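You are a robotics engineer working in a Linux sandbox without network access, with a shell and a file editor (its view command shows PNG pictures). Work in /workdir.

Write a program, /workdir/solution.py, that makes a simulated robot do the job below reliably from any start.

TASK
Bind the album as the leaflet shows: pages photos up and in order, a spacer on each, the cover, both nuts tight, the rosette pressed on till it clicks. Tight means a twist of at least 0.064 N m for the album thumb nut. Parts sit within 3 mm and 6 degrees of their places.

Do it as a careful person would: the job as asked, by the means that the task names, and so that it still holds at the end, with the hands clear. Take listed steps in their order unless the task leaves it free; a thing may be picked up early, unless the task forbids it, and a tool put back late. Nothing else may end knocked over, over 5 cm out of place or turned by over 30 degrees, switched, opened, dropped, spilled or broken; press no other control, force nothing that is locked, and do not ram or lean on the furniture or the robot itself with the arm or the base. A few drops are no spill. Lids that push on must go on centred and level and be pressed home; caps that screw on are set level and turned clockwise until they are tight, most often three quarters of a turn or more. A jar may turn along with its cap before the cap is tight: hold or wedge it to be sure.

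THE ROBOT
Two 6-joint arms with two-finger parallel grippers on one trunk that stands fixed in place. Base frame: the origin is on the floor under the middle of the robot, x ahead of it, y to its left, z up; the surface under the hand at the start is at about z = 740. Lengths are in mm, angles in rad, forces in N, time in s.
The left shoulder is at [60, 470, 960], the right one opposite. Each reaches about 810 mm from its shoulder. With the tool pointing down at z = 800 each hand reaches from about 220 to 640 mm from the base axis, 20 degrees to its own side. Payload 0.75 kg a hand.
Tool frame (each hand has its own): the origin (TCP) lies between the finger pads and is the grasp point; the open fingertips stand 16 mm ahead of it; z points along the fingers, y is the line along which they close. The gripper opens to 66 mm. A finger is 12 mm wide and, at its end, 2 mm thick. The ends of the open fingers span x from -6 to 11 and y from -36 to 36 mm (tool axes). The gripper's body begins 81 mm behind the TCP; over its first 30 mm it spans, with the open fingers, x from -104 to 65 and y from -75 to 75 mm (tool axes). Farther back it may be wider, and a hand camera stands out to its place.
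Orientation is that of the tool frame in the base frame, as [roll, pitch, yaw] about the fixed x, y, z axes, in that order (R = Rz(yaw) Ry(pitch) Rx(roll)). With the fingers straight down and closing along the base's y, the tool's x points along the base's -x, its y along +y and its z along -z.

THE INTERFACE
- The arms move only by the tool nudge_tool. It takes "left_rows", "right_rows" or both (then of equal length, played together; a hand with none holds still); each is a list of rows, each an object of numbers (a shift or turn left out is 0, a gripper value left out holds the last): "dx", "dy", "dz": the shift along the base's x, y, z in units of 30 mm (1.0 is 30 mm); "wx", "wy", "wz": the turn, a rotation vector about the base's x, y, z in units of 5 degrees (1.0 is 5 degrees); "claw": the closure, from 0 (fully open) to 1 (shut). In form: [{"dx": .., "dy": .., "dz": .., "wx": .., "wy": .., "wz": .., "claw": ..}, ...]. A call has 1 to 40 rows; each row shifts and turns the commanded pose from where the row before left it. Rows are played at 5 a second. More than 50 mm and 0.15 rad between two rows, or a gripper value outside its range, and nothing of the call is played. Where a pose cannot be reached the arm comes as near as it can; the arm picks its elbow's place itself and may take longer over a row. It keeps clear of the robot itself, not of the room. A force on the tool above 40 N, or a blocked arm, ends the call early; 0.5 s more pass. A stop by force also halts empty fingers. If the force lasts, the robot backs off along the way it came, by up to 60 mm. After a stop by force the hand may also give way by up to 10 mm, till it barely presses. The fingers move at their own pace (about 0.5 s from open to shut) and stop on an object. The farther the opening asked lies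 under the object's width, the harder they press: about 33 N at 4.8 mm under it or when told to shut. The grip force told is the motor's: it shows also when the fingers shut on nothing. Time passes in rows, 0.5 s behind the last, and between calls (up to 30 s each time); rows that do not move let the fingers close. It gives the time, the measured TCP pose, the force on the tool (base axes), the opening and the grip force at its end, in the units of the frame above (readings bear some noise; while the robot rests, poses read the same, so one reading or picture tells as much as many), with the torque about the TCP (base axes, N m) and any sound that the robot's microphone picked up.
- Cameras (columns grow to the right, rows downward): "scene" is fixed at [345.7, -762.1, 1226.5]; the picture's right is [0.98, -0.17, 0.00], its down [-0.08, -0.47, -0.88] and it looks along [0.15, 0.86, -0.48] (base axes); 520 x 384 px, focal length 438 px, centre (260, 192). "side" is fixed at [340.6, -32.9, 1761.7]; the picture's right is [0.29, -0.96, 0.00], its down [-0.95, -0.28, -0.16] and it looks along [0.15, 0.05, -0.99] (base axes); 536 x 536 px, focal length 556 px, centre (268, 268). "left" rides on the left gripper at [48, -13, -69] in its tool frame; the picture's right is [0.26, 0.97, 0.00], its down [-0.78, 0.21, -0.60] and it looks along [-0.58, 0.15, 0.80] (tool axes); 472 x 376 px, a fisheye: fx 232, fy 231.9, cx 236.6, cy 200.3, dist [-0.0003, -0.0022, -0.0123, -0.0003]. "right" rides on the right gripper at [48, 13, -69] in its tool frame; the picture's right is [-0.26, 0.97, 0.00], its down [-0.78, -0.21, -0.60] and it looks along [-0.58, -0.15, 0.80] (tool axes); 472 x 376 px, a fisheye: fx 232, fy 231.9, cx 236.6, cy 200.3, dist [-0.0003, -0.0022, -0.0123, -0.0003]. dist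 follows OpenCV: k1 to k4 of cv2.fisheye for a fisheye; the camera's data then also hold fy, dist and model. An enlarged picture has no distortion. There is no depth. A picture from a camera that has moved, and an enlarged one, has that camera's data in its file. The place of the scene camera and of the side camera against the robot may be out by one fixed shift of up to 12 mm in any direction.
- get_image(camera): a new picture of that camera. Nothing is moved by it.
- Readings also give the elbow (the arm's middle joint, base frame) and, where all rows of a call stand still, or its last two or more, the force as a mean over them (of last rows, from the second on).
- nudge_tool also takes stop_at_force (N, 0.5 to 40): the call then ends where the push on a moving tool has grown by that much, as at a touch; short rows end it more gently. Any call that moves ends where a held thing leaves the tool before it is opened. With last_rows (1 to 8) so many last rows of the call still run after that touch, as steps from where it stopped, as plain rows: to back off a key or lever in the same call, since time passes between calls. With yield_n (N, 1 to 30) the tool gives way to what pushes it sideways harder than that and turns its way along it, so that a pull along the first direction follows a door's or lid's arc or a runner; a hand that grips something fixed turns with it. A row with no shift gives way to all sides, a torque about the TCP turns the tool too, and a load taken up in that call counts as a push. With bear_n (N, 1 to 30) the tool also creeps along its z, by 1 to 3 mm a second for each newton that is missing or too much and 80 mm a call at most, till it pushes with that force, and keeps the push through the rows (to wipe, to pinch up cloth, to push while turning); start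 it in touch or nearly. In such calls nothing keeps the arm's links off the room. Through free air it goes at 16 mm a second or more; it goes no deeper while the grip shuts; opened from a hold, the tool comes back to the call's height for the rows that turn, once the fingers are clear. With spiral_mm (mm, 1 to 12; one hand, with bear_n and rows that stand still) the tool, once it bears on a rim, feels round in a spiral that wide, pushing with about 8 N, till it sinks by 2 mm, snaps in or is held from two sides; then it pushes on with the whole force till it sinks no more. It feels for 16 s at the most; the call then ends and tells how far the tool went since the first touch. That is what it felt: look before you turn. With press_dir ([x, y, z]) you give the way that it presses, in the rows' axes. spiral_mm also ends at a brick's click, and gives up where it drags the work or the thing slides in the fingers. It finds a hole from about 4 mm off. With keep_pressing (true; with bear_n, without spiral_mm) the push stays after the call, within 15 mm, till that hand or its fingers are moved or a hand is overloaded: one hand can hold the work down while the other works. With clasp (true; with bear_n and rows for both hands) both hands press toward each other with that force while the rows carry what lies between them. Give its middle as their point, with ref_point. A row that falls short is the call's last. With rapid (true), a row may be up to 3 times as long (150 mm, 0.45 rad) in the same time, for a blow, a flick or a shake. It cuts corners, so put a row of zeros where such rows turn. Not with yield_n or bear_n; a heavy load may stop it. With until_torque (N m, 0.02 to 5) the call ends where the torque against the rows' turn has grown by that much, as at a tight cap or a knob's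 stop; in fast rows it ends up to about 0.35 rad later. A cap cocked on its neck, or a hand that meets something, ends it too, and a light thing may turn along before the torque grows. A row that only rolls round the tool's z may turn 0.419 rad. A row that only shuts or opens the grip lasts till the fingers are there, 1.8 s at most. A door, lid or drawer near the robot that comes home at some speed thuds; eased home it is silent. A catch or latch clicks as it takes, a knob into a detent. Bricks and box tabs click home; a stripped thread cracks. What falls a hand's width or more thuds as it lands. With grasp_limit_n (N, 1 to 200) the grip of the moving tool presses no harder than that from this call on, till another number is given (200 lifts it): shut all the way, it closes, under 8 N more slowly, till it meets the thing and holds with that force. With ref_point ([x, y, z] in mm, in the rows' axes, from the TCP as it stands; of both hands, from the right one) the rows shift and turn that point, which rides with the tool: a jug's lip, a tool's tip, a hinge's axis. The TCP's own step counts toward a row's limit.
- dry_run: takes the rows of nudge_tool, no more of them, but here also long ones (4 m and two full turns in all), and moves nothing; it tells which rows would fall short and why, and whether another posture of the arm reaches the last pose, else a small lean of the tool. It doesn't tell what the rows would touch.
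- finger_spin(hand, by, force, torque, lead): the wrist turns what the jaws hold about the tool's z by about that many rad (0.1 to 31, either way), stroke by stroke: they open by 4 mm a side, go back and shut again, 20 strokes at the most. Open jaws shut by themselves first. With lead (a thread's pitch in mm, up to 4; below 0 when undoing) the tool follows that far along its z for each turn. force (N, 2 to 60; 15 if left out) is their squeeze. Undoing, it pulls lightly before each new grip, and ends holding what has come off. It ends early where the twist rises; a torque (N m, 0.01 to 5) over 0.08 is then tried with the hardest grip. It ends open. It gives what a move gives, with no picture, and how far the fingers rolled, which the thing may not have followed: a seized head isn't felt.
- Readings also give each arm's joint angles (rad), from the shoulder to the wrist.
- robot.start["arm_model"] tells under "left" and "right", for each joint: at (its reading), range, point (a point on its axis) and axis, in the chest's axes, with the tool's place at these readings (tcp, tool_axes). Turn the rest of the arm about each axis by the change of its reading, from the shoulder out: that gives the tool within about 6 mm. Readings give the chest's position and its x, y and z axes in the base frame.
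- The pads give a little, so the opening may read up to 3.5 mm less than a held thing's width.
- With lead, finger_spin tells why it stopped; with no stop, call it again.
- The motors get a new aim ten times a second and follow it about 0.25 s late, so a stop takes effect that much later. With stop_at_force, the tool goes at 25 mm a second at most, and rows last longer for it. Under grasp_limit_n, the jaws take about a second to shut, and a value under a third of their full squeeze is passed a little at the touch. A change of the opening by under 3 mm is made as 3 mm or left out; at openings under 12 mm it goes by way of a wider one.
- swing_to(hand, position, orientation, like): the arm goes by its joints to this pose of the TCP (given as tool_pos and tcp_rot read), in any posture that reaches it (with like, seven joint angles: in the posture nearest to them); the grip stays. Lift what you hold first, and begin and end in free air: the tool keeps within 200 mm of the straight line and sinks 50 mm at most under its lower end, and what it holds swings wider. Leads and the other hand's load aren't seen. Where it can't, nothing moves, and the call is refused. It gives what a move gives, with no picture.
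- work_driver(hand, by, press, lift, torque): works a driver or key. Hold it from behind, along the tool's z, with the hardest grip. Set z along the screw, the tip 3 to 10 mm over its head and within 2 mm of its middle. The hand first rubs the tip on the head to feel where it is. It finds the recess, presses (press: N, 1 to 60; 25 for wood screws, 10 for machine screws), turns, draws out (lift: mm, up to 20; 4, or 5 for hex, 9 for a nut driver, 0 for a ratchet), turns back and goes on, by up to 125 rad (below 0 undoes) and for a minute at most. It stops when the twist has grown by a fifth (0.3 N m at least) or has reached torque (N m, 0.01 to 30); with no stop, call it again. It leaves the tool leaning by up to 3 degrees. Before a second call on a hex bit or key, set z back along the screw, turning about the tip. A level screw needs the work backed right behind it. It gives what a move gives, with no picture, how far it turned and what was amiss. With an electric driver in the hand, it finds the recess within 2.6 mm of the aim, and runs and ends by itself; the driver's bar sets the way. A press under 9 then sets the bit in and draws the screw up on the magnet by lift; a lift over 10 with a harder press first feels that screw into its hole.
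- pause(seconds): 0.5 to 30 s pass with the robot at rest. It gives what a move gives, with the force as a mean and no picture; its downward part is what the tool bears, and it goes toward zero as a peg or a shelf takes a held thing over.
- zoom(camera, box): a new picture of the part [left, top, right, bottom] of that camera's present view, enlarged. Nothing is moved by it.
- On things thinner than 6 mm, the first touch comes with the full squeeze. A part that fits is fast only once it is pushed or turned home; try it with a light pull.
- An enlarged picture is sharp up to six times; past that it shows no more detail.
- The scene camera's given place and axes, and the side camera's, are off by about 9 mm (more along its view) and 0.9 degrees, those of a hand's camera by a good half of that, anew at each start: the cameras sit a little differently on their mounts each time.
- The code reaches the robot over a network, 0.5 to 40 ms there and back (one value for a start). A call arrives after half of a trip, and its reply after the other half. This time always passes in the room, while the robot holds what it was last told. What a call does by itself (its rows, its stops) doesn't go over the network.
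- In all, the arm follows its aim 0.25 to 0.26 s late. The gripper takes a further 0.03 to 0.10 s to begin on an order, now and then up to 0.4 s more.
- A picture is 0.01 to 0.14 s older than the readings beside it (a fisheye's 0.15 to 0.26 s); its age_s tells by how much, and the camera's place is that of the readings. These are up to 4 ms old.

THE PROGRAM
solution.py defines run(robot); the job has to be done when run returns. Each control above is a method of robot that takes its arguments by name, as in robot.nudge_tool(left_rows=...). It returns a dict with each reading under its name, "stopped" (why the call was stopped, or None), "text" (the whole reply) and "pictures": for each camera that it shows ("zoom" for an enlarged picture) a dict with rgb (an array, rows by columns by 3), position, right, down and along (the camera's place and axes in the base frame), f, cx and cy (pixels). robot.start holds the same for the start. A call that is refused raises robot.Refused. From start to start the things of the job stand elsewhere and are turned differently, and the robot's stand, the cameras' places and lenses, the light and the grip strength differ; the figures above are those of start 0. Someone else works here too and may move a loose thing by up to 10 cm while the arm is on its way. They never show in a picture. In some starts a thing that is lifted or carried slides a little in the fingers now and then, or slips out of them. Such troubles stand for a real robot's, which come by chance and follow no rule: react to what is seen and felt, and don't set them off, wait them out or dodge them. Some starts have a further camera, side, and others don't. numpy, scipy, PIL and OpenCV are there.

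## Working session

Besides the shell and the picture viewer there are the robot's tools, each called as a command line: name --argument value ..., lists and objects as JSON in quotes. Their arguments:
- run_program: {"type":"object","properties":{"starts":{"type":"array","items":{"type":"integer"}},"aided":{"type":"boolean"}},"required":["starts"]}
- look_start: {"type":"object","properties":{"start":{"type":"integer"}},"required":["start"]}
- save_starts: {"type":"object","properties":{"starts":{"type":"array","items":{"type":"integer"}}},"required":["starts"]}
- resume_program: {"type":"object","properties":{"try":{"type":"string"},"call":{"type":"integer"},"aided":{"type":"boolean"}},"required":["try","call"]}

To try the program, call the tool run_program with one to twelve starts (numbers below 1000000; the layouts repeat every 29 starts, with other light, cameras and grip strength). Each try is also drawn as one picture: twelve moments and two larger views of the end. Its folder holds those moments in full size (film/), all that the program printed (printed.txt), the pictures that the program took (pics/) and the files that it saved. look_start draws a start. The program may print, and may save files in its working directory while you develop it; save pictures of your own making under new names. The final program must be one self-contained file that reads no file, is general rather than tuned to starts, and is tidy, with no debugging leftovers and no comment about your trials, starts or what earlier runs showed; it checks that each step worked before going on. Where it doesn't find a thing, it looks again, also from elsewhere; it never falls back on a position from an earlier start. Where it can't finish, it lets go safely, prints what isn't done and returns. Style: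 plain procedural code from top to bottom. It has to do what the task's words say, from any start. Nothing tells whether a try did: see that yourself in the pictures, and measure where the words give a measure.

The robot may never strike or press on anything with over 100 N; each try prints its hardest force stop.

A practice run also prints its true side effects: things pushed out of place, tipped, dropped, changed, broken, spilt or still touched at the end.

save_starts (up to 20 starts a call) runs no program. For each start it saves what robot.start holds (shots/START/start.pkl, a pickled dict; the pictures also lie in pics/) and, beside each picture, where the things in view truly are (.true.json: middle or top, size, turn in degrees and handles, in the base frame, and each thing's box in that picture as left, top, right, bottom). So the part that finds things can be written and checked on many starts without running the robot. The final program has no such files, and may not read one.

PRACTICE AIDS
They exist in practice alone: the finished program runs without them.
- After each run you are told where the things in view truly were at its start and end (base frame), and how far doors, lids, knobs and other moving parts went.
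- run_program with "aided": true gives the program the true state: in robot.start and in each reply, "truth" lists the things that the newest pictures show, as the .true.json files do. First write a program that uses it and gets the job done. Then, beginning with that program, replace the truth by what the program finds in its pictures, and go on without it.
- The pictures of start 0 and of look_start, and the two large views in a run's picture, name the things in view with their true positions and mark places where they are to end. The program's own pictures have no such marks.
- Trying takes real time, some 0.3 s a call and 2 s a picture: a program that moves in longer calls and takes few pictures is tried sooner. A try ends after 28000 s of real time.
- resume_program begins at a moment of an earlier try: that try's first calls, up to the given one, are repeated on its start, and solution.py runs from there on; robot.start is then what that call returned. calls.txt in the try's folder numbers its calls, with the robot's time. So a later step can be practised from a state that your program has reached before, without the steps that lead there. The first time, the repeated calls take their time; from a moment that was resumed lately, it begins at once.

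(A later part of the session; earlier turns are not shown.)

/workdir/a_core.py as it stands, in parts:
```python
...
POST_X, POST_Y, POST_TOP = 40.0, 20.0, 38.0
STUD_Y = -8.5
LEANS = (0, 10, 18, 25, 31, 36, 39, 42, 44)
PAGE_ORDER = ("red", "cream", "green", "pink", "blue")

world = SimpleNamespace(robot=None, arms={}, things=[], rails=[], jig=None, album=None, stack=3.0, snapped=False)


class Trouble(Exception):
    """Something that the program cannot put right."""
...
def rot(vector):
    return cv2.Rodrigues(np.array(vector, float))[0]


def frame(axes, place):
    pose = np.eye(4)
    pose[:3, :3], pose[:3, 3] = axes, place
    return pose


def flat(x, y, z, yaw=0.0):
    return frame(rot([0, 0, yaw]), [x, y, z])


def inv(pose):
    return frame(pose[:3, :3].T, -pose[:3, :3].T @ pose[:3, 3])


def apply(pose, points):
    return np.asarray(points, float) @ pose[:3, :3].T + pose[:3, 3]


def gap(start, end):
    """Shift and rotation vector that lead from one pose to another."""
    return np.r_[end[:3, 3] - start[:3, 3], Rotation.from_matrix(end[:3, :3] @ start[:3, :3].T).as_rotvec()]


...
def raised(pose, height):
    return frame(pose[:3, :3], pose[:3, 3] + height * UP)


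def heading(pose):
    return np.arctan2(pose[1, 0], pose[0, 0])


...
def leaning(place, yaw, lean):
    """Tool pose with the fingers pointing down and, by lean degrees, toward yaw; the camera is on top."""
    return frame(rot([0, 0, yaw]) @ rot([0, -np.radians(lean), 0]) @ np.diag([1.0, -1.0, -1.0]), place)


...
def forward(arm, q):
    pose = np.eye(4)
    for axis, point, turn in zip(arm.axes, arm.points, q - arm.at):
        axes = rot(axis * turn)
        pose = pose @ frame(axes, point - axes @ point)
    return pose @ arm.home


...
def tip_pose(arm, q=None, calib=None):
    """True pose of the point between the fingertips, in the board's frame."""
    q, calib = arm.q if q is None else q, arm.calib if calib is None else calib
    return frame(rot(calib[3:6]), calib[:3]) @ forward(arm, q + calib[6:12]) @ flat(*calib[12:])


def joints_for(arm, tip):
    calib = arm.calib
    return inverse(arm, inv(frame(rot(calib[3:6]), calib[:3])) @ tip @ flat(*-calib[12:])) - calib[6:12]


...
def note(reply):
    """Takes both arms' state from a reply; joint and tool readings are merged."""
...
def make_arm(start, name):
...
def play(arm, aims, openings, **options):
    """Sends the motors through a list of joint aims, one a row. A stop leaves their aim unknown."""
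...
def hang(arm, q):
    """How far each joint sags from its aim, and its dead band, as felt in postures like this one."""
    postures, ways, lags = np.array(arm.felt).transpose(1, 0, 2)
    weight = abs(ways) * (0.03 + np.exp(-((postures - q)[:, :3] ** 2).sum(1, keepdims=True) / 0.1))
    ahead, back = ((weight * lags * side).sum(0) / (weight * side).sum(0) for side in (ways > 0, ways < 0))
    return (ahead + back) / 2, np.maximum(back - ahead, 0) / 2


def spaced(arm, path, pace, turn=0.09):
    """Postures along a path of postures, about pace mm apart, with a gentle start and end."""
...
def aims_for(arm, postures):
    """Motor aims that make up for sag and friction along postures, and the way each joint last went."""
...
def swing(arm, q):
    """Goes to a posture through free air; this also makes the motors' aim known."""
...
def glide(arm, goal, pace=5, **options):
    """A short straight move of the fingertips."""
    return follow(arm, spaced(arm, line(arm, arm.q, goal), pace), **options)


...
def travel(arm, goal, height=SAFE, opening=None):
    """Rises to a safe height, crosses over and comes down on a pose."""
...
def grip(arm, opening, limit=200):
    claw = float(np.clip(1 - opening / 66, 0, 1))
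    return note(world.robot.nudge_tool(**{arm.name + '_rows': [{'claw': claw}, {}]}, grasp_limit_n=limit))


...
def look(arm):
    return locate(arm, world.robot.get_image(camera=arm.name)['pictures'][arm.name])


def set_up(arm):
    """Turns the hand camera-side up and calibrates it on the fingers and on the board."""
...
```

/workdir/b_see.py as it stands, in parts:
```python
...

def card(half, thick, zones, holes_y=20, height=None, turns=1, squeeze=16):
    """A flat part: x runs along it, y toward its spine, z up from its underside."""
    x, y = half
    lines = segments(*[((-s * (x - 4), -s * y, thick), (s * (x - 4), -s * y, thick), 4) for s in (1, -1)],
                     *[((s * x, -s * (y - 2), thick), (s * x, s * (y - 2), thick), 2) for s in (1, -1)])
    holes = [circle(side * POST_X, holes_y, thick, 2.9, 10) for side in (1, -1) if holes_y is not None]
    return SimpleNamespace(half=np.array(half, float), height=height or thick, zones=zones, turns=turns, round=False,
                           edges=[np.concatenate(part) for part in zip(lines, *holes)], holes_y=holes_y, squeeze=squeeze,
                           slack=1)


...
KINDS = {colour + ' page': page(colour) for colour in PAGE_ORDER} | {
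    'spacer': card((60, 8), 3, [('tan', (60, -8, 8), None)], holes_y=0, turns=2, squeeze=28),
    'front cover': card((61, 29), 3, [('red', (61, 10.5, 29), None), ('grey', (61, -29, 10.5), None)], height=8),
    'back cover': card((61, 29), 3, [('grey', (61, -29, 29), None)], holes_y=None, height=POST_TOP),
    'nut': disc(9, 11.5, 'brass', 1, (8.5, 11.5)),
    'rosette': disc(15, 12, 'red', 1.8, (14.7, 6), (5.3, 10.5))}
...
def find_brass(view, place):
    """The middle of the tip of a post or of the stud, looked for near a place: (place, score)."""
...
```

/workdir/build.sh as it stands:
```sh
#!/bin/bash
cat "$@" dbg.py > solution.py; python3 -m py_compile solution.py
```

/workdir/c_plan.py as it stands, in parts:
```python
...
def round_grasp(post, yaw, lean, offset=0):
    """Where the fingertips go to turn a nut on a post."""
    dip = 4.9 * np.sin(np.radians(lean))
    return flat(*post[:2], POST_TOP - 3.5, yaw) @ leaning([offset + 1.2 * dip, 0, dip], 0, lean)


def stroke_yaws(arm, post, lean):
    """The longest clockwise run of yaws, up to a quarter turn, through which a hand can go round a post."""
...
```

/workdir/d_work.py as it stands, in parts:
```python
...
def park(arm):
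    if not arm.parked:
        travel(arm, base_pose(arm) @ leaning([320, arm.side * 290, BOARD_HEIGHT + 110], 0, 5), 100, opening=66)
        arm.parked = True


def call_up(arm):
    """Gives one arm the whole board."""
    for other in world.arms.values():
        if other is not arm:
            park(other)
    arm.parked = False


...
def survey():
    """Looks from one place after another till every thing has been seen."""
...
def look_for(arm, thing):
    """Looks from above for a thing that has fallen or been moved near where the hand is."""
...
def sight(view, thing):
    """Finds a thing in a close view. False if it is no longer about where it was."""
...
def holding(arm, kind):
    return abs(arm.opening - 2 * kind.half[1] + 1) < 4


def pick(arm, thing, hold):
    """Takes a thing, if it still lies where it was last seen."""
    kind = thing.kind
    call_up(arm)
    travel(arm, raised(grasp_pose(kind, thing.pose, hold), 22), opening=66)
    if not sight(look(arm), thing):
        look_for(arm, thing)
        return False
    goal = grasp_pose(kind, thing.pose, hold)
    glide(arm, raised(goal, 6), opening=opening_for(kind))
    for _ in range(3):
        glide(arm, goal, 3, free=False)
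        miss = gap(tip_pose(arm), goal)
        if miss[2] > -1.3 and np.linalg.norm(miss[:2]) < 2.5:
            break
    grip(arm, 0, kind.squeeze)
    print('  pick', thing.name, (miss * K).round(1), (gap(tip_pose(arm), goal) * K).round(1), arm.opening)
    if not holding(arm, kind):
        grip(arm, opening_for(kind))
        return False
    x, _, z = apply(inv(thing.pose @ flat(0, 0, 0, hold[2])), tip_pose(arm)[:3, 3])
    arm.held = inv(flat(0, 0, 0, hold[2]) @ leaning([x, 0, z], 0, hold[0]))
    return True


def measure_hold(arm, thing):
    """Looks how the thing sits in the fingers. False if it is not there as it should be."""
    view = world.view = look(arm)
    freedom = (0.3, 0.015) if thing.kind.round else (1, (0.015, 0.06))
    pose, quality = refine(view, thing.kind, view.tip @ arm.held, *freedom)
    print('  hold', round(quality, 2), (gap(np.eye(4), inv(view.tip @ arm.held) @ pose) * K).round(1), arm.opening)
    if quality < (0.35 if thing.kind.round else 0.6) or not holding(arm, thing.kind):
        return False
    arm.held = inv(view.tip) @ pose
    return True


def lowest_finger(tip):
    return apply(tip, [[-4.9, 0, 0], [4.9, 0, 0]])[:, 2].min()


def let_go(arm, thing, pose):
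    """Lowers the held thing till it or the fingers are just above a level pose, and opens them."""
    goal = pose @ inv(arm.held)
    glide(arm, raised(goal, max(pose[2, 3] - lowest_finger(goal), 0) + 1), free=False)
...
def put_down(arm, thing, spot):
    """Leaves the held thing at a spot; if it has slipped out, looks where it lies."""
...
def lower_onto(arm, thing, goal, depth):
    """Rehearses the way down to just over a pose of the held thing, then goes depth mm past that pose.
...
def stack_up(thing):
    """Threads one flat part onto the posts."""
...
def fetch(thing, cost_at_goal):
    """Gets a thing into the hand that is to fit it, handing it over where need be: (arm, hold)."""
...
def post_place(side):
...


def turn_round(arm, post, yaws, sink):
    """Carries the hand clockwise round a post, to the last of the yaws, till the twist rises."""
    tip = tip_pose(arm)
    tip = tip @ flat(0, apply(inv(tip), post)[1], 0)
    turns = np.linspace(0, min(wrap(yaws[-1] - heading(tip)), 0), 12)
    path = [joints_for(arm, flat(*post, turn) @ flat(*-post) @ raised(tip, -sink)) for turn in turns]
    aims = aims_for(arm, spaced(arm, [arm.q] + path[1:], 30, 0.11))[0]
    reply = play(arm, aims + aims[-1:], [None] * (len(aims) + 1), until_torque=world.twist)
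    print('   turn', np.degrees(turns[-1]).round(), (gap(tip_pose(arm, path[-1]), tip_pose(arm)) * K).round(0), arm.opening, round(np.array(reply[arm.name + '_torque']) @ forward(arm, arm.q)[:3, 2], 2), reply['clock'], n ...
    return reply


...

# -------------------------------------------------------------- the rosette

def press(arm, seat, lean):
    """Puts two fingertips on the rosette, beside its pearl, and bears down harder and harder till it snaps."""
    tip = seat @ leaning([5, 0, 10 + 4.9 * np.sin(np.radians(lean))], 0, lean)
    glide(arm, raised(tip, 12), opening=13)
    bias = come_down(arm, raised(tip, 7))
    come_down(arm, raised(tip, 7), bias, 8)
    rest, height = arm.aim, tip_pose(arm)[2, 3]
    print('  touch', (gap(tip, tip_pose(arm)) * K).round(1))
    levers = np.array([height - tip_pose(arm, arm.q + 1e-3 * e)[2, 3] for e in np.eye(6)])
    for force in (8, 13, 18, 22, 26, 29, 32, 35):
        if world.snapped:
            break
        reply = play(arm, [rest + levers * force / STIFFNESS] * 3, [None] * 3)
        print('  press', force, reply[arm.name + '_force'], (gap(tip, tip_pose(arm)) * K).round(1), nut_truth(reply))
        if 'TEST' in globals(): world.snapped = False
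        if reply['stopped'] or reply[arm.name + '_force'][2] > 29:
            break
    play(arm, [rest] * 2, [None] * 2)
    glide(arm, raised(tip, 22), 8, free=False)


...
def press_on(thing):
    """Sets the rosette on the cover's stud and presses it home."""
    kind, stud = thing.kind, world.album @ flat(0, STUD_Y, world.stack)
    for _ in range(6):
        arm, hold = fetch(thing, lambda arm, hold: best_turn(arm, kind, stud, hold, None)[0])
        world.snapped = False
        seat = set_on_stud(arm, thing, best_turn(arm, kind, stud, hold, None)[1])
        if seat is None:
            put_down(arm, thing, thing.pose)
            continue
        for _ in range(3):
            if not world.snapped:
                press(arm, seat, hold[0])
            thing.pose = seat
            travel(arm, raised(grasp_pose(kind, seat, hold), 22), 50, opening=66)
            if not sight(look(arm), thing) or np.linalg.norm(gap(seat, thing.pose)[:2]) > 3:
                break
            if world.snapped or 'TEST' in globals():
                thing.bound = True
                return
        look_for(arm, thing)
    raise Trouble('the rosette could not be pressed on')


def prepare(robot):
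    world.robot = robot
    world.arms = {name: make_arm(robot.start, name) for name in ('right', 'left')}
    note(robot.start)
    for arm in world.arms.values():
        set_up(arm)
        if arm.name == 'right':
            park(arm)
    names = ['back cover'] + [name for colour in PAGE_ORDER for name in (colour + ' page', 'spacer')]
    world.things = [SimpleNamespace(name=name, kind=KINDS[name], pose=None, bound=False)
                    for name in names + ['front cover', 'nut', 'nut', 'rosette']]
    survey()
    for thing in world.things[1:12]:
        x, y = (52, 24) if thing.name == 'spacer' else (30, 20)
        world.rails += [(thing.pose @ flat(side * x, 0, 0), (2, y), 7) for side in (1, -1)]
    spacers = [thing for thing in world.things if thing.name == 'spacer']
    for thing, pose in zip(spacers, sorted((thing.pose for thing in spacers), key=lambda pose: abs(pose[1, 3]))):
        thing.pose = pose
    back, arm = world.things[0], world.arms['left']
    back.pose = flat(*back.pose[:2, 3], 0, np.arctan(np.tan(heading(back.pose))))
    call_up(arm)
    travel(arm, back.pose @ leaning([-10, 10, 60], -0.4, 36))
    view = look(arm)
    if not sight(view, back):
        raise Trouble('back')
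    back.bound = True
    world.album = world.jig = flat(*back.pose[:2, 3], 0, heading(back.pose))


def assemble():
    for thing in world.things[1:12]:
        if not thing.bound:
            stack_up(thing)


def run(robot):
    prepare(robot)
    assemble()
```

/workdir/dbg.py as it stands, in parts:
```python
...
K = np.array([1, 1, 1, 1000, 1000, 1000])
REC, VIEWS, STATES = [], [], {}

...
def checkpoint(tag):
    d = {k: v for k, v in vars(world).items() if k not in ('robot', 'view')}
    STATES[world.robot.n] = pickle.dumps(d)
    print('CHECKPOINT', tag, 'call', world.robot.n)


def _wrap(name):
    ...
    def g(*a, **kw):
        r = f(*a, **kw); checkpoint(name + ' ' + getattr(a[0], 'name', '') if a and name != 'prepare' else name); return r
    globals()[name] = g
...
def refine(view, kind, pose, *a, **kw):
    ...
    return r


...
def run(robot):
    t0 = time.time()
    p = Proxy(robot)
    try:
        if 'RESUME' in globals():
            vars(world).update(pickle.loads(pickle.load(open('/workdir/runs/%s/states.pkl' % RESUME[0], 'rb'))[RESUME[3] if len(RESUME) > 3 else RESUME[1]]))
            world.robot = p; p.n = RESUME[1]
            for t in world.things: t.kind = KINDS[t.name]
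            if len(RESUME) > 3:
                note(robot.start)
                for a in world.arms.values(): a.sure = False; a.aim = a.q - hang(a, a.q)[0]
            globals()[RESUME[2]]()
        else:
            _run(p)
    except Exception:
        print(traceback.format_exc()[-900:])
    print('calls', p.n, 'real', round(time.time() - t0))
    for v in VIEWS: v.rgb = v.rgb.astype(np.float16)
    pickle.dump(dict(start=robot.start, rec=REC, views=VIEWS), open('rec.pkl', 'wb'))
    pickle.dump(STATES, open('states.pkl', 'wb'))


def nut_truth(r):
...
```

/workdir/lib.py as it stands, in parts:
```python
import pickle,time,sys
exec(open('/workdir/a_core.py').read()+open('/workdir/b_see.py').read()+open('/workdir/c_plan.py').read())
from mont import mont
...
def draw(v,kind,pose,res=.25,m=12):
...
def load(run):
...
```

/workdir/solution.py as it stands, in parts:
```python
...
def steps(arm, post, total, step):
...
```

View /workdir/runs/031_start1/film.png

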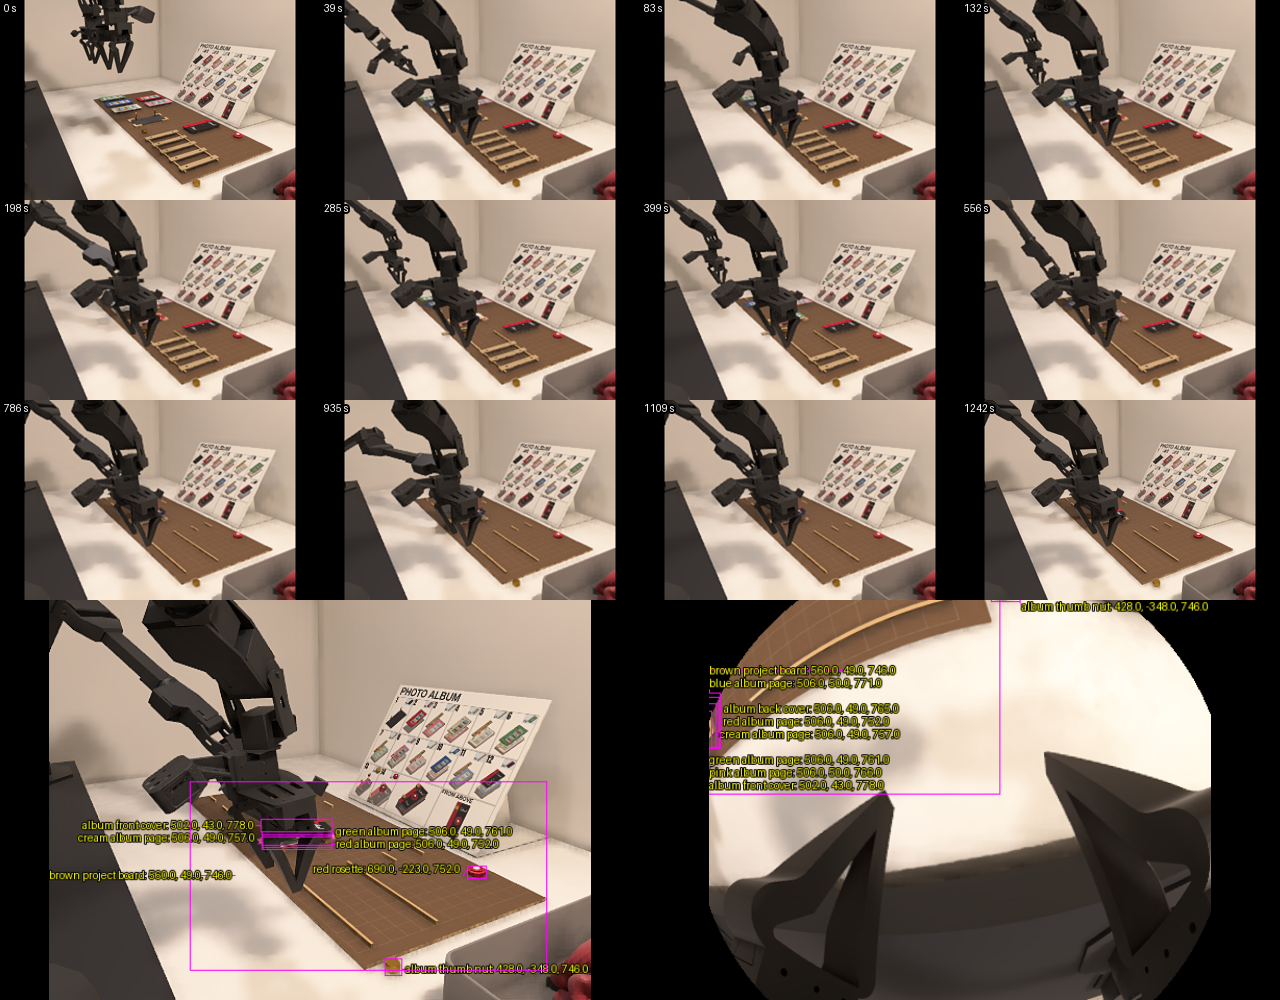

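```bash
cd /workdir; cat > t30.py <<'E'
from lib import *
run,n0,a,b=sys.argv[1],*map(int,sys.argv[2:5])
X=pickle.load(open(f'runs/{run}/rec.pkl','rb'))
for i,(k,kw,r) in enumerate(X['rec']):
    if a<=n0+i+1<=b:
        tr=[' '.join([t['name'][-9:-6]]+['%d'%c for c in t['centre']]+['y%d t%d'%(t['yaw'],t['tilt']),'z%d-%d'%tuple(t['foot_top_z'])]) for t in r.get('truth',[]) if ('nut' in t['name'] and t['centre'][2]>770) or 'cover' in t['name']]
        print(n0+i+1,k[:5],r.get('left_tool_pos'),r.get('left_force'),r.get('left_opening'),' | '.join(tr))
E
python3 t30.py 030_start1 276 379 396; python3 t30.py 031_start1 387 388 392;  python3 t30.py 031_start1 387 410 440
```

```text
379 nudge [462.6, 83.6, 797.5] [1.6, -2.3, -2.3] 17.2 ont 507 48 778 y-89 t0 z773-782 | thu 467 68 785 y131 t0 z779-790 | ack 507 48 765 y-90 t0 z746-784
380 nudge [460.2, 67.0, 796.5] [5.5, -8.1, 6.3] 17.2 ont 506 49 778 y-90 t0 z773-782 | thu 466 70 784 y130 t0 z779-790 | ack 506 49 765 y-90 t0 z746-784
381 nudge [462.4, 83.6, 796.5] [3.0, -4.8, -3.2] 17.2 ont 507 48 778 y-90 t0 z774-782 | thu 467 68 784 y40 t0 z779-790 | ack 507 48 765 y-90 t0 z746-784
382 nudge [460.1, 67.0, 795.4] [4.2, -7.5, 2.5] 17.2 ont 506 49 778 y-90 t0 z773-782 | thu 466 70 784 y40 t0 z778-790 | ack 506 49 765 y-90 t0 z746-784
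383 nudge [462.6, 83.6, 796.4] [1.4, -2.4, -2.3] 17.2 ont 507 48 778 y-90 t0 z773-782 | thu 467 68 784 y-49 t0 z778-790 | ack 507 48 765 y-90 t0 z746-784
384 nudge [459.9, 66.3, 795.5] [-2.5, 5.3, 0.0] 17.2 ont 506 50 778 y-90 t0 z773-782 | thu 466 69 784 y-50 t0 z778-790 | ack 506 49 765 y-90 t0 z746-784
385 nudge [462.9, 83.6, 796.3] [0.3, -3.1, -1.8] 17.2 ont 507 48 778 y-90 t0 z774-782 | thu 467 68 784 y-140 t0 z778-790 | ack 507 48 765 y-90 t0 z746-784
386 nudge [460.7, 66.6, 795.4] [-6.5, 9.0, 1.0] 17.2 ont 506 49 778 y-90 t0 z773-782 | thu 466 69 784 y-140 t0 z778-790 | ack 506 49 765 y-90 t0 z746-784
387 nudge [463.3, 83.2, 795.7] [0.2, -0.9, -2.2] 17.2 ont 507 48 778 y-90 t0 z773-782 | thu 467 68 784 y131 t0 z778-790 | ack 507 48 765 y-90 t0 z746-784
388 nudge [463.5, 82.7, 796.0] [2.4, -2.1, -2.0] 28.1 ont 507 48 778 y-90 t0 z773-782 | thu 467 68 784 y131 t0 z778-789 | ack 507 48 765 y-90 t0 z746-784
389 swing [464.0, 82.2, 796.5] [-1.6, 1.4, -2.0] 28.1 ont 507 48 778 y-90 t0 z773-782 | thu 467 68 784 y131 t0 z778-789 | ack 507 48 765 y-90 t0 z746-784
390 nudge [460.6, 67.9, 797.7] [5.3, -6.3, 5.1] 17.2 ont 506 49 778 y-90 t2 z773-784 | thu 466 70 784 y130 t2 z778-790 | ack 506 50 765 y-90 t1 z746-785
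391 nudge [463.0, 83.1, 799.0] [4.0, -4.7, -2.9] 17.2 ont 507 48 778 y-90 t0 z774-782 | thu 467 68 784 y59 t0 z778-789 | ack 507 48 765 y-90 t0 z746-784
392 nudge [459.9, 68.0, 795.9] [-1.9, 3.3, 0.9] 17.6 ont 507 51 779 y-89 t3 z773-785 | thu 466 71 784 y59 t3 z778-790 | ack 506 50 766 y-90 t3 z746-787
393 nudge [464.4, 83.1, 796.8] [6.3, -6.8, -3.9] 17.6 ont 507 49 778 y-90 t0 z773-782 | thu 467 69 784 y55 t0 z778-789 | ack 507 49 765 y-90 t0 z746-784
394 nudge [460.6, 67.4, 796.9] [9.4, -12.7, 5.8] 17.2 ont 507 50 778 y-89 t1 z773-783 | thu 466 69 783 y55 t1 z777-789 | ack 506 49 765 y-90 t1 z746-784
395 nudge [455.3, 71.7, 803.2] [-4.4, 7.2, 2.0] 2.0 ont 508 49 778 y-89 t0 z773-782 | thu 467 68 783 y56 t0 z778-789 | ack 507 48 765 y-90 t0 z746-784
396 nudge [455.0, 71.3, 803.2] [-3.0, 4.6, 1.8] 28.1 ont 508 49 778 y-89 t0 z773-782 | thu 467 68 783 y56 t0 z778-789 | ack 507 48 765 y-90 t0 z746-784
388 get_i None None None ont 503 44 783 y-97 t6 z772-794 | thu 467 69 784 y55 t0 z779-790 | ack 507 49 765 y-90 t0 z746-784
389 nudge [465.4, 81.0, 796.4] [5.6, -7.1, -3.6] 27.7 ont 503 44 783 y-97 t6 z772-794 | thu 467 69 784 y55 t0 z779-790 | ack 507 49 765 y-90 t0 z746-784
390 swing [465.8, 81.0, 796.7] [2.5, -1.8, -0.1] 27.7 ont 503 44 783 y-97 t6 z772-794 | thu 467 69 784 y55 t0 z779-790 | ack 507 49 765 y-90 t0 z746-784
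391 nudge [460.4, 68.4, 791.4] [9.2, -11.4, 1.1] 17.6 ont 502 45 784 y-96 t6 z773-795 | thu 466 70 784 y55 t1 z778-790 | ack 506 50 765 y-90 t1 z746-784
392 nudge [459.8, 70.9, 791.4] [12.0, -15.3, -4.5] 17.6 ont 502 45 784 y-96 t7 z773-796 | thu 466 70 785 y55 t2 z778-791 | ack 506 50 766 y-90 t2 z746-785
410 nudge [459.0, 72.7, 793.1] [10.6, -12.6, -4.1] 17.2 ont 502 46 785 y-96 t7 z773-797 | thu 466 71 785 y49 t3 z778-791 | ack 506 50 766 y-90 t3 z746-786
411 nudge [458.6, 72.6, 792.9] [7.9, -10.5, -4.7] 17.2 ont 502 45 784 y-97 t6 z773-796 | thu 466 71 785 y49 t2 z778-791 | ack 506 50 766 y-90 t2 z746-785
412 nudge [458.3, 73.2, 792.9] [8.2, -11.8, -4.2] 16.8 ont 502 45 784 y-97 t6 z773-795 | thu 466 70 784 y48 t1 z778-791 | ack 506 50 765 y-90 t1 z746-785
413 nudge [458.2, 73.9, 792.9] [8.7, -10.9, -4.4] 16.8 ont 502 45 784 y-97 t6 z773-795 | thu 466 70 784 y46 t1 z778-790 | ack 506 49 765 y-90 t1 z746-785
414 nudge [458.1, 74.5, 792.8] [7.1, -9.4, -4.8] 16.8 ont 503 44 784 y-97 t6 z773-795 | thu 466 70 784 y42 t1 z778-790 | ack 506 49 765 y-90 t1 z746-784
415 nudge [458.2, 75.3, 792.6] [7.0, -9.7, -4.8] 16.8 ont 503 44 784 y-97 t6 z773-794 | thu 466 70 784 y39 t1 z778-790 | ack 506 49 765 y-90 t1 z746-784
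416 nudge [459.1, 68.5, 792.7] [-6.2, 8.7, 1.0] 16.8 ont 501 46 785 y-97 t7 z773-797 | thu 465 71 785 y39 t2 z779-791 | ack 505 50 766 y-90 t2 z746-786
417 nudge [458.6, 70.0, 792.6] [10.8, -15.4, -4.2] 16.8 ont 502 46 784 y-97 t6 z773-796 | thu 465 71 785 y36 t2 z778-791 | ack 505 50 766 y-90 t2 z746-786
418 nudge [458.3, 70.8, 792.8] [0.8, 0.4, -5.1] 16.8 ont 502 46 784 y-97 t6 z773-796 | thu 465 71 785 y32 t2 z779-791 | ack 505 50 766 y-90 t2 z746-786
419 nudge [457.7, 71.5, 792.5] [8.6, -12.8, -4.6] 16.8 ont 502 46 784 y-97 t6 z773-796 | thu 465 71 785 y28 t2 z779-791 | ack 505 50 766 y-90 t2 z746-786
420 nudge [457.4, 72.0, 792.2] [8.3, -12.3, -3.7] 16.8 ont 502 45 784 y-97 t6 z773-795 | thu 465 71 785 y24 t2 z779-791 | ack 505 50 766 y-90 t1 z746-785
421 nudge [457.2, 72.8, 792.1] [7.6, -10.5, -4.6] 16.8 ont 502 45 784 y-97 t6 z773-795 | thu 465 71 784 y21 t1 z778-790 | ack 505 50 765 y-91 t1 z746-785
422 nudge [456.9, 73.3, 792.0] [6.8, -9.7, -2.9] 16.8 ont 502 45 784 y-97 t6 z773-795 | thu 465 70 784 y17 t1 z778-790 | ack 505 50 765 y-91 t1 z746-784
423 nudge [456.9, 73.8, 791.9] [5.6, -9.5, -2.4] 16.8 ont 502 44 783 y-97 t6 z773-794 | thu 465 70 784 y14 t1 z778-790 | ack 505 49 765 y-91 t0 z746-784
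424 nudge [456.8, 74.3, 791.8] [6.4, -9.9, -3.1] 16.8 ont 502 42 778 y-100 t0 z774-782 | thu 466 69 784 y9 t0 z778-790 | ack 506 49 765 y-90 t0 z746-784
425 nudge [458.8, 67.8, 792.1] [-0.9, 2.4, 2.1] 17.2 ont 500 45 779 y-100 t2 z773-784 | thu 465 71 784 y8 t2 z778-790 | ack 505 50 765 y-90 t2 z746-785
426 nudge [460.6, 84.4, 793.1] [-0.7, -0.1, -0.4] 16.8 ont 502 43 778 y-100 t0 z773-782 | thu 466 69 784 y-81 t0 z778-790 | ack 506 49 765 y-90 t0 z746-784
427 nudge [458.9, 67.5, 792.7] [-7.1, 10.3, 0.6] 16.8 ont 501 44 779 y-100 t1 z773-784 | thu 465 71 784 y-82 t1 z778-790 | ack 505 50 765 y-90 t1 z746-785
428 nudge [460.7, 84.8, 793.9] [1.3, -1.4, 1.0] 16.8 ont 502 42 778 y-100 t0 z774-782 | thu 466 69 784 y-171 t0 z778-790 | ack 506 49 765 y-90 t0 z746-784
429 nudge [460.9, 84.5, 794.0] [2.0, -0.9, 0.7] 28.1 ont 502 42 778 y-100 t0 z774-782 | thu 466 69 784 y-171 t0 z778-790 | ack 506 49 765 y-90 t0 z746-784
430 swing [460.6, 84.6, 793.8] [-2.4, 3.1, -2.1] 28.1 ont 502 42 778 y-100 t0 z774-782 | thu 466 69 784 y-171 t0 z778-790 | ack 506 49 765 y-90 t0 z746-784
431 nudge [459.0, 69.1, 792.4] [-7.8, 10.4, 1.0] 17.2 ont 501 44 780 y-100 t3 z773-787 | thu 465 71 784 y-172 t3 z778-791 | ack 505 50 767 y-90 t3 z746-788
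432 nudge [462.1, 84.5, 793.5] [1.8, -4.9, -2.7] 16.8 ont 502 42 778 y-100 t0 z774-783 | thu 466 69 784 y98 t1 z778-790 | ack 506 49 765 y-90 t0 z746-785
433 nudge [459.7, 68.6, 791.6] [9.6, -12.5, 4.7] 17.2 ont 501 44 778 y-100 t1 z773-783 | thu 465 70 784 y99 t1 z778-789 | ack 505 50 765 y-90 t1 z746-784
434 nudge [463.3, 83.8, 793.5] [5.3, -6.9, -5.3] 17.2 ont 502 43 778 y-100 t0 z774-782 | thu 466 70 784 y43 t0 z778-789 | ack 506 49 765 y-91 t0 z746-784
435 nudge [459.7, 68.7, 791.1] [-0.1, 0.0, 1.1] 17.2 ont 501 44 778 y-99 t1 z773-783 | thu 465 70 783 y44 t1 z778-789 | ack 505 50 765 y-90 t1 z746-784
436 nudge [463.8, 83.4, 793.0] [1.5, -0.9, -0.7] 17.2 ont 502 43 778 y-100 t0 z774-783 | thu 466 70 784 y43 t0 z778-790 | ack 506 49 765 y-90 t0 z746-784
```

```bash
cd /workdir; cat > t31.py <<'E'
from lib import *
from PIL import Image
ims=[]
X,V=load('030_start1')
for n,v in V.items():
    for f in v.fits:
        if f[0]=='front cover' and f[2][0]==1 and len(ims)<4:
            print(n,round(f[3][1],2))
            ims.append(draw(v,KINDS['front cover'],f[3][0],res=.22,m=10))
Image.fromarray(np.hstack(ims)).save('v/a.png')
E
python3 t31.py
```

```text
287 0.8
289 0.52
302 0.83
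304 0.99
```

View /workdir/v/a.png

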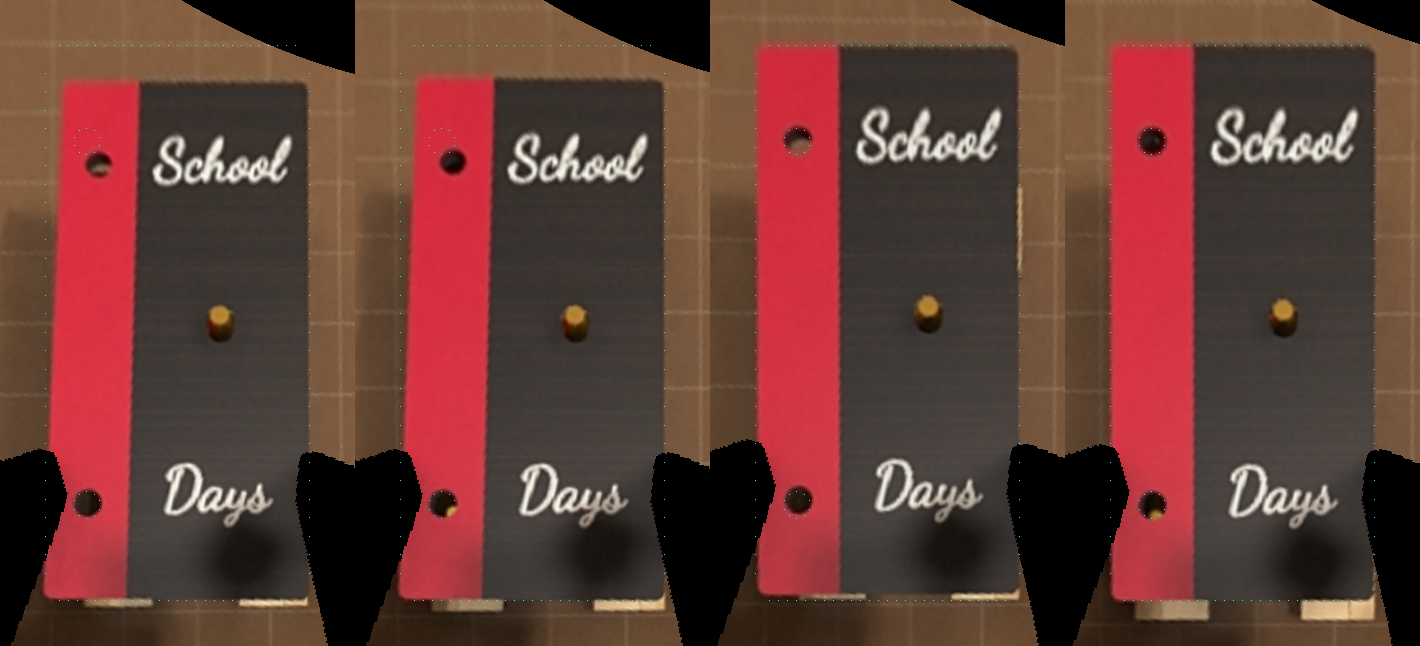

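```bash
cd /workdir; cat > t32.py <<'E'
from lib import *
for run in ('030_start1','026_start1','021_start5','018_start1'):
  X,V=load(run); out=[]
  for n,v in V.items():
    for f in v.fits:
        if not KINDS[f[0]].round and f[2][0]==1:
            held=inv(v.tip)@f[1]
            fits=[refine(v,KINDS[f[0]],v.tip@frame(rot([0,p,0]),0)@held,1,(0.015,0.06)) for p in (0,-.09,.09,-.18,.18,-.27,.27)]
            q=np.array([x[1] for x in fits]); b=(q-0.03*(np.arange(7)>0)).argmax()
            if b or q[b]<0.93: print(run,n,f[0],q,b,(gap(f[1],fits[b][0])*K).round(0))
            out.append(q[b])
  print(run,len(out),np.percentile(out,[0,10,50]))
E
python3 t32.py
```

```text
030_start1 287 front cover [0.8  1.   0.49 0.42 0.45 0.55 0.46] 1 [ -0.  -0.  -3. -14.  52.  -6.]
030_start1 289 front cover [0.52 0.98 0.7  0.47 0.41 0.59 0.43] 1 [ 0. -0. -3. -6. 71. -8.]
030_start1 302 front cover [0.83 0.97 0.76 0.51 0.54 0.51 0.47] 1 [ 0.  0. -2.  6. 16.  9.]
030_start1 8 [0.97 0.98 0.99]
026_start1 287 front cover [0.74 1.   0.53 0.46 0.38 0.53 0.58] 1 [-1.  0. -3. -4. 60. -1.]
026_start1 289 front cover [0.96 1.   0.79 0.44 0.46 0.54 0.5 ] 1 [-0. -0. -3. -1. 65. -9.]
026_start1 3 [0.98 0.99 1.  ]
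021_start5 42 red page [0.81 0.59 0.58 0.68 0.59 0.56 0.53] 0 [ 0.  0. -0.  3. -2.  2.]
021_start5 79 cream page [0.91 0.45 0.9  0.57 0.49 0.49 0.54] 0 [-0. -0.  0.  2. -1.  0.]
021_start5 116 green page [0.7  0.93 0.79 0.81 0.65 0.67 0.49] 1 [ 3.  0. -3. -3. 83.  1.]
021_start5 121 green page [0.84 0.89 0.56 0.73 0.64 0.69 0.58] 1 [ 4.  0. -3.  4. 75.  1.]
021_start5 161 pink page [0.92 0.53 0.76 0.61 0.71 0.65 0.52] 0 [ 0.  0. -0. -0.  8.  5.]
021_start5 180 spacer [0.73 0.92 0.59 0.7  0.7  0.59 0.4 ] 1 [ 1.  0. -3.  1. 85. -2.]
021_start5 183 spacer [0.82 0.89 0.69 0.72 0.54 0.55 0.48] 1 [-0.  0. -3.  1. 78.  0.]
021_start5 217 spacer [0.78 0.53 0.97 0.55 0.85 0.49 0.69] 2 [ -0.   0.   3.  -1. -79.   1.]
021_start5 26 [0.81 0.9  0.96]
018_start1 129 spacer [0.74 0.75 0.62 0.5  0.57 0.42 0.62] 0 [-0. -0. -0. -0. -6.  2.]
018_start1 150 green page [0.9  0.9  0.9  0.73 0.7  0.59 0.71] 0 [0. 0. 0. 1. 3. 1.]
018_start1 171 spacer [0.84 0.9  0.84 0.73 0.57 0.37 0.59] 1 [  1.   0.  -0.   0.  16. -16.]
018_start1 179 spacer [0.83 0.68 0.74 0.47 0.71 0.45 0.6 ] 0 [ 0.  0. -0. -0.  5.  0.]
018_start1 219 spacer [0.81 0.81 0.79 0.45 0.56 0.43 0.58] 0 [  1.  -0.   1.   0.  -6. -15.]
018_start1 223 spacer [0.87 0.93 0.87 0.74 0.53 0.39 0.56] 1 [ 0. -0. -0. -1. 16.  1.]
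018_start1 319 front cover [0.52 0.54 0.98 0.5  0.76 0.35 0.72] 2 [  0.   0.   3.   4. -81.   1.]
018_start1 22 [0.74 0.84 0.97]
```

```bash
cd /workdir; python3 - <<'E'
s=open('d_work.py').read()
def swap(name, new):
    global s
    a=s.index('def '+name+'('); b=s.find('\n\n\n',a)
    s=s[:a]+new.strip('\n')+(s[b:] if b>0 else '\n')
swap('measure_hold','''
def measure_hold(arm, thing):
    """Looks how the thing sits in the fingers, in which it may have pivoted. False if it is not there as it should be."""
    kind = thing.kind
    if not holding(arm, kind):
        return False
    view = world.view = look(arm)
    if kind.round:
        pose, quality = refine(view, kind, view.tip @ arm.held, 0.3, 0.015)
    else:
        fits = [refine(view, kind, view.tip @ frame(rot([0, pivot, 0]), 0) @ arm.held, 1, (0.015, 0.06))
                for pivot in (0, -0.09, 0.09, -0.18, 0.18, -0.27, 0.27)]
        pose, quality = max(fits, key=lambda fit: fit[1] + 0.04 * (fit is fits[0]))
    print('  hold', round(quality, 2), (gap(np.eye(4), inv(view.tip @ arm.held) @ pose) * K).round(1), arm.opening)
    if quality < (0.35 if kind.round else 0.68):
        return False
    arm.held = inv(view.tip) @ pose
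    return True
''')
a=s.index('def turn_round('); b=s.index('# -------------------------------------------------------------- the rosette')
s=s[:a]+'''def circling(arm, post, turn, sink, step):
    """Motor aims that carry the hand clockwise round a post, step rad a row, bearing down by sink mm."""
    tip = tip_pose(arm)
    tip = raised(tip @ flat(0, apply(inv(tip), post)[1], 0), -sink)
    path = [joints_for(arm, flat(*post, -angle) @ flat(*-post) @ tip) for angle in np.linspace(0, max(turn, 0.05), 12)]
    return aims_for(arm, spaced(arm, [arm.q] + path[1:], 30, step))[0]


def twist_in(arm, reply):
    """The twist against a clockwise turn, from the torque on the wrist's last joint."""
    axis = forward(arm, arm.q)[:3, 2]
    return np.array(reply[arm.name + '_torque']) @ axis / axis[2]


def start_nut(arm, thing, side, lean):
    """Sets the held nut on a post and gives it its first turn. Returns the post's place, or None."""
    yaws = stroke_yaws(arm, post_place(side), lean)
    travel(arm, flat(*post_place(side), yaws[0]) @ flat(-28, 0, 18) @ inv(arm.held))
    if not measure_hold(arm, thing):
        return None
    post, score = find_brass(world.view, post_place(side))
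    print('  post', round(score, 2), (post - post_place(side)).round(1), len(yaws))
    post = post if score > 0.65 else post_place(side)
    glide(arm, flat(*post, yaws[0]) @ flat(0, 0, 20) @ inv(arm.held), 10)
    for _ in range(5):
        reached = lower_onto(arm, thing, flat(*post, yaws[0]), 4)
        if reached is None:
            return None
        if np.linalg.norm(reached[:2, 3]) < 1.5:
            aims = circling(arm, post, yaws[0] - yaws[-1], 3, 0.06)
            r = play(arm, aims, [None] * len(aims))
            print('  started', (tip_pose(arm) @ arm.held)[:3, 3] - post, nut_truth(r))
            arm.held = None
            return post
        glide(arm, raised(tip_pose(arm), 16))
    return None


def find_nut_on(arm, post, turned):
    """Opens the fingers and looks at the nut between them. Returns the post's place under it, or None."""
    grip(arm, 32)
    swing(arm, arm.q - hang(arm, arm.q)[0])
    foot = flat(*post[:2], max(POST_TOP - 1.5 - PITCH * turned / (2 * np.pi), world.stack))
    view = look(arm)
    pose, quality = refine(view, KINDS['nut'], foot, 0.5, 0.01)
    print('  nut', round(quality, 2), (gap(foot, pose) * K).round(1), refine(view, KINDS['nut'], foot, 4, 0.01)[0][2, 3].round(1), round(turned / 6.283, 2), nut_truth(REC[-1][2]))
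    return np.r_[pose[:2, 3], POST_TOP] if quality > 0.5 else None


def grasp_anew(arm, post, yaws, lean):
    """Opens the fingers, goes back round the nut to the first of the yaws and grips it hard."""
    back = [yaw for yaw in yaws[:0:-1] if yaw > heading(tip_pose(arm))] + [yaws[0]]
    path = [joints_for(arm, round_grasp(post, yaw, lean)) for yaw in back]
    aims = [arm.aim] + aims_for(arm, spaced(arm, [arm.q] + path, 30, 0.14))[0]
    play(arm, aims + aims[-1:] * 2, [28] * (len(aims) + 1) + [10], grasp_limit_n=200)
    print('   shut', (gap(round_grasp(post, yaws[0], lean), tip_pose(arm)) * K).round(0)[:3], arm.opening, end='')
    return holding(arm, KINDS['nut'])


def feel_twist(arm, post):
    """Turns the nut on in small steps. Returns a twist that at least three of them have met."""
    aims = circling(arm, post, 0.42, 1, 0.028)
    twists = [twist_in(arm, play(arm, aims[k:k + 3], [None] * 3)) for k in range(0, len(aims) - 2, 3)]
    print('  feel', np.round(twists, 2), nut_truth(REC[-1][2]))
    return sorted(twists)[-3]


def run_down(arm, post, lean):
    """Turns a nut that sits on its post, stroke by stroke, till it is tight. False if it comes off."""
    turned, loose, strokes = 0, [0.0], 0
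    while turned < 11 * 2 * np.pi and strokes < 160:
        stopped = not arm.sure
        if strokes % 8 == 0 or stopped:
            post = find_nut_on(arm, post, turned)
            if post is None:
                return False
            yaws = stroke_yaws(arm, post, lean)
        strokes += 1
        if not grasp_anew(arm, post, yaws, lean):
            arm.sure = False
            continue
        start = heading(tip_pose(arm))
        if turned > 4 * 2 * np.pi and stopped or turned > 6.5 * 2 * np.pi:
            if feel_twist(arm, post) - np.median(loose) > TIGHT and holding(arm, KINDS['nut']):
                return True
        aims = circling(arm, post, heading(tip_pose(arm)) - yaws[-1], *((3, 0.06) if turned < 2 else (1, 0.11)))
        options = {'until_torque': 0.1} if turned > 4 * 2 * np.pi else {}
        reply = play(arm, aims, [None] * len(aims), **options)
        loose.append(twist_in(arm, reply))
        turned += start - heading(tip_pose(arm))
        print('  turn', np.degrees(start - heading(tip_pose(arm))).round(), round(loose[-1], 2), reply['clock'], nut_truth(reply))
    raise Trouble('a nut does not get tight')


def screw_on(thing, side):
    """Screws a nut down tight on the far or the near post."""
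    def cost_at_goal(arm, hold):
        count = len(stroke_yaws(arm, post_place(side), hold[0]))
        return 80 / count if count > 6 else np.inf

    for _ in range(6):
        arm, hold = fetch(thing, cost_at_goal)
        post = start_nut(arm, thing, side, hold[0])
        if post is None:
            put_down(arm, thing, thing.pose)
        elif run_down(arm, post, hold[0]):
            grip(arm, 32)
            thing.bound, thing.pose = True, flat(*post[:2], world.stack)
            return
        else:
            look_for(arm, thing)
    raise Trouble('a nut could not be screwed on')


'''+s[b:]
s=s.replace("        if 'TEST' in globals(): world.snapped = False\n","").replace(" or 'TEST' in globals():",":")
s=s.replace('''def prepare(robot):
    world.robot = robot
    world.arms = {name: make_arm(robot.start, name) for name in ('right', 'left')}
    note(robot.start)
    for arm in world.arms.values():
        set_up(arm)
        if arm.name == 'right':
            park(arm)
    names = ['back cover'] + [name for colour in PAGE_ORDER for name in (colour + ' page', 'spacer')]
    world.things = [SimpleNamespace(name=name, kind=KINDS[name], pose=None, bound=False)
                    for name in names + ['front cover', 'nut', 'nut', 'rosette']]
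    survey()
''','''# ------------------------------------------------------------------ the job

def prepare():
    """Calibrates both arms, finds all parts and takes a close look at the back cover."""
    set_up(world.arms['right'])
    park(world.arms['right'])
    set_up(world.arms['left'])
    survey()
''')
a=s.index("    back, arm = world.things[0], world.arms['left']")
s=s[:a]+'''    back, arm = world.things[0], world.arms['left']
    world.jig = back.pose
    for _ in range(4):
        survey()
        back.pose = flat(*back.pose[:2, 3], 0, np.arctan(np.tan(heading(back.pose))))
        call_up(arm)
        travel(arm, back.pose @ leaning([-10, 10, 60], -0.4, 36))
        if sight(look(arm), back):
            back.bound, world.album = True, flat(*back.pose[:2, 3], 0, heading(back.pose))
            return
        look_for(arm, back)
    raise Trouble('the back cover could not be made out')


def assemble():
    *layers, far_nut, near_nut, rosette = world.things[1:]
    for thing in layers:
        if not thing.bound:
            stack_up(thing)
    if not far_nut.bound:
        screw_on(far_nut, 1)
    if not near_nut.bound:
        screw_on(near_nut, -1)
    press_on(rosette)


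def withdraw():
    """Puts back what a hand still holds, and takes both hands away."""
    for arm in world.arms.values():
        if arm.held is not None:
            put_down(arm, world.in_hand, world.in_hand.pose)
        if arm.seen_at is not None:
            grip(arm, max(arm.opening, 40))
            park(arm)


def run(robot):
    world.robot = robot
    world.arms = {name: make_arm(robot.start, name) for name in ('right', 'left')}
    names = ['back cover'] + [name for colour in PAGE_ORDER for name in (colour + ' page', 'spacer')]
    world.things = [SimpleNamespace(name=name, kind=KINDS[name], pose=None, bound=False)
                    for name in names + ['front cover', 'nut', 'nut', 'rosette']]
    note(robot.start)
    try:
        prepare()
        assemble()
    except (Trouble, robot.Refused) as trouble:
        print('Stopped:', trouble)
    withdraw()
    left = [thing.name for thing in world.things[1:] if not thing.bound]
    print('Not done: ' + ', '.join(left) if left else 'The album is bound.')
'''
s=s.replace("    arm.held = inv(flat(0, 0, 0, hold[2]) @ leaning([x, 0, z], 0, hold[0]))\n","    arm.held, world.in_hand = inv(flat(0, 0, 0, hold[2]) @ leaning([x, 0, z], 0, hold[0])), thing\n")
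open('d_work.py','w').write(s)
s=open('a_core.py').read()
s=s.replace("STUD_Y = -8.5\n","STUD_Y = -8.5\nPITCH = 0.8\nTIGHT = 0.12\n").replace("stack=3.0, snapped=False)","stack=3.0,\n                        snapped=False, view=None, in_hand=None)")
open('a_core.py','w').write(s)
s=open('b_see.py').read()
s=s.replace("turns=1, squeeze=16)","turns=1, squeeze=20)").replace("None)], height=8),","None)], height=8,\n                        squeeze=26),")
open('b_see.py','w').write(s)
s=open('c_plan.py').read()
s=s.replace("POST_TOP - 3.5, yaw)","POST_TOP - 3, yaw)")
open('c_plan.py','w').write(s)
s=open('dbg.py').read()
s=s.replace("checkpoint(name + ' ' + getattr(a[0], 'name', '') if a and name != 'prepare' else name)","checkpoint(name + ' ' + getattr(a[0], 'name', '') if a else name)")
s=s.replace("    print('CHECKPOINT', tag, 'call', world.robot.n)","    print('CHECKPOINT', tag, 'call', world.robot.n, 'real', round(time.time() - T0))")
s=s.replace("REC, VIEWS, STATES = [], [], {}","REC, VIEWS, STATES, T0 = [], [], {}, time.time()")
s=s.replace("    print('calls', p.n, 'real', round(time.time() - t0))","    print('calls', p.n, 'real', round(time.time() - t0), time.strftime('%H:%M', time.gmtime(t0)), time.strftime('%H:%M'), '\\n' + '.' * 1500)")
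open('dbg.py','w').write(s)
E
./build.sh a_core.py b_see.py c_plan.py d_work.py; python3 -m pyflakes solution.py 2>/dev/null | head; sed -n '/^def pick/,/^def measure_hold/p' d_work.py; grep -n "world.jig" *.py | grep -v _v | grep -v solution | head
```

```text
def pick(arm, thing, hold):
    """Takes a thing, if it still lies where it was last seen."""
    kind = thing.kind
    call_up(arm)
    travel(arm, raised(grasp_pose(kind, thing.pose, hold), 22), opening=66)
    if not sight(look(arm), thing):
        look_for(arm, thing)
        return False
    goal = grasp_pose(kind, thing.pose, hold)
    glide(arm, raised(goal, 6), opening=opening_for(kind))
    for _ in range(3):
        glide(arm, goal, 3, free=False)
        miss = gap(tip_pose(arm), goal)
        if miss[2] > -1.3 and np.linalg.norm(miss[:2]) < 2.5:
            break
    grip(arm, 0, kind.squeeze)
    print('  pick', thing.name, (miss * K).round(1), (gap(tip_pose(arm), goal) * K).round(1), arm.opening)
    if not holding(arm, kind):
        grip(arm, opening_for(kind))
        return False
    x, _, z = apply(inv(thing.pose @ flat(0, 0, 0, hold[2])), tip_pose(arm)[:3, 3])
    arm.held, world.in_hand = inv(flat(0, 0, 0, hold[2]) @ leaning([x, 0, z], 0, hold[0])), thing
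    return True


def measure_hold(arm, thing):
c_plan.py:18:    boxes += world.rails + [(world.jig, (69, 38), 8), (np.eye(4), BOARD_HALF, -2)]
d_work.py:485:    world.jig = back.pose
sol_keep.py:701:    boxes += world.rails + [(world.jig, (69, 38), 8), (np.eye(4), BOARD_HALF, -2)]
sol_keep.py:1061:    world.album = world.jig = flat(*back.pose[:2, 3], 0, heading(back.pose))
tplan.py:11:    world.things=[];world.rails=[];world.album=world.jig=flat(-55,0,0);world.stack=3
```

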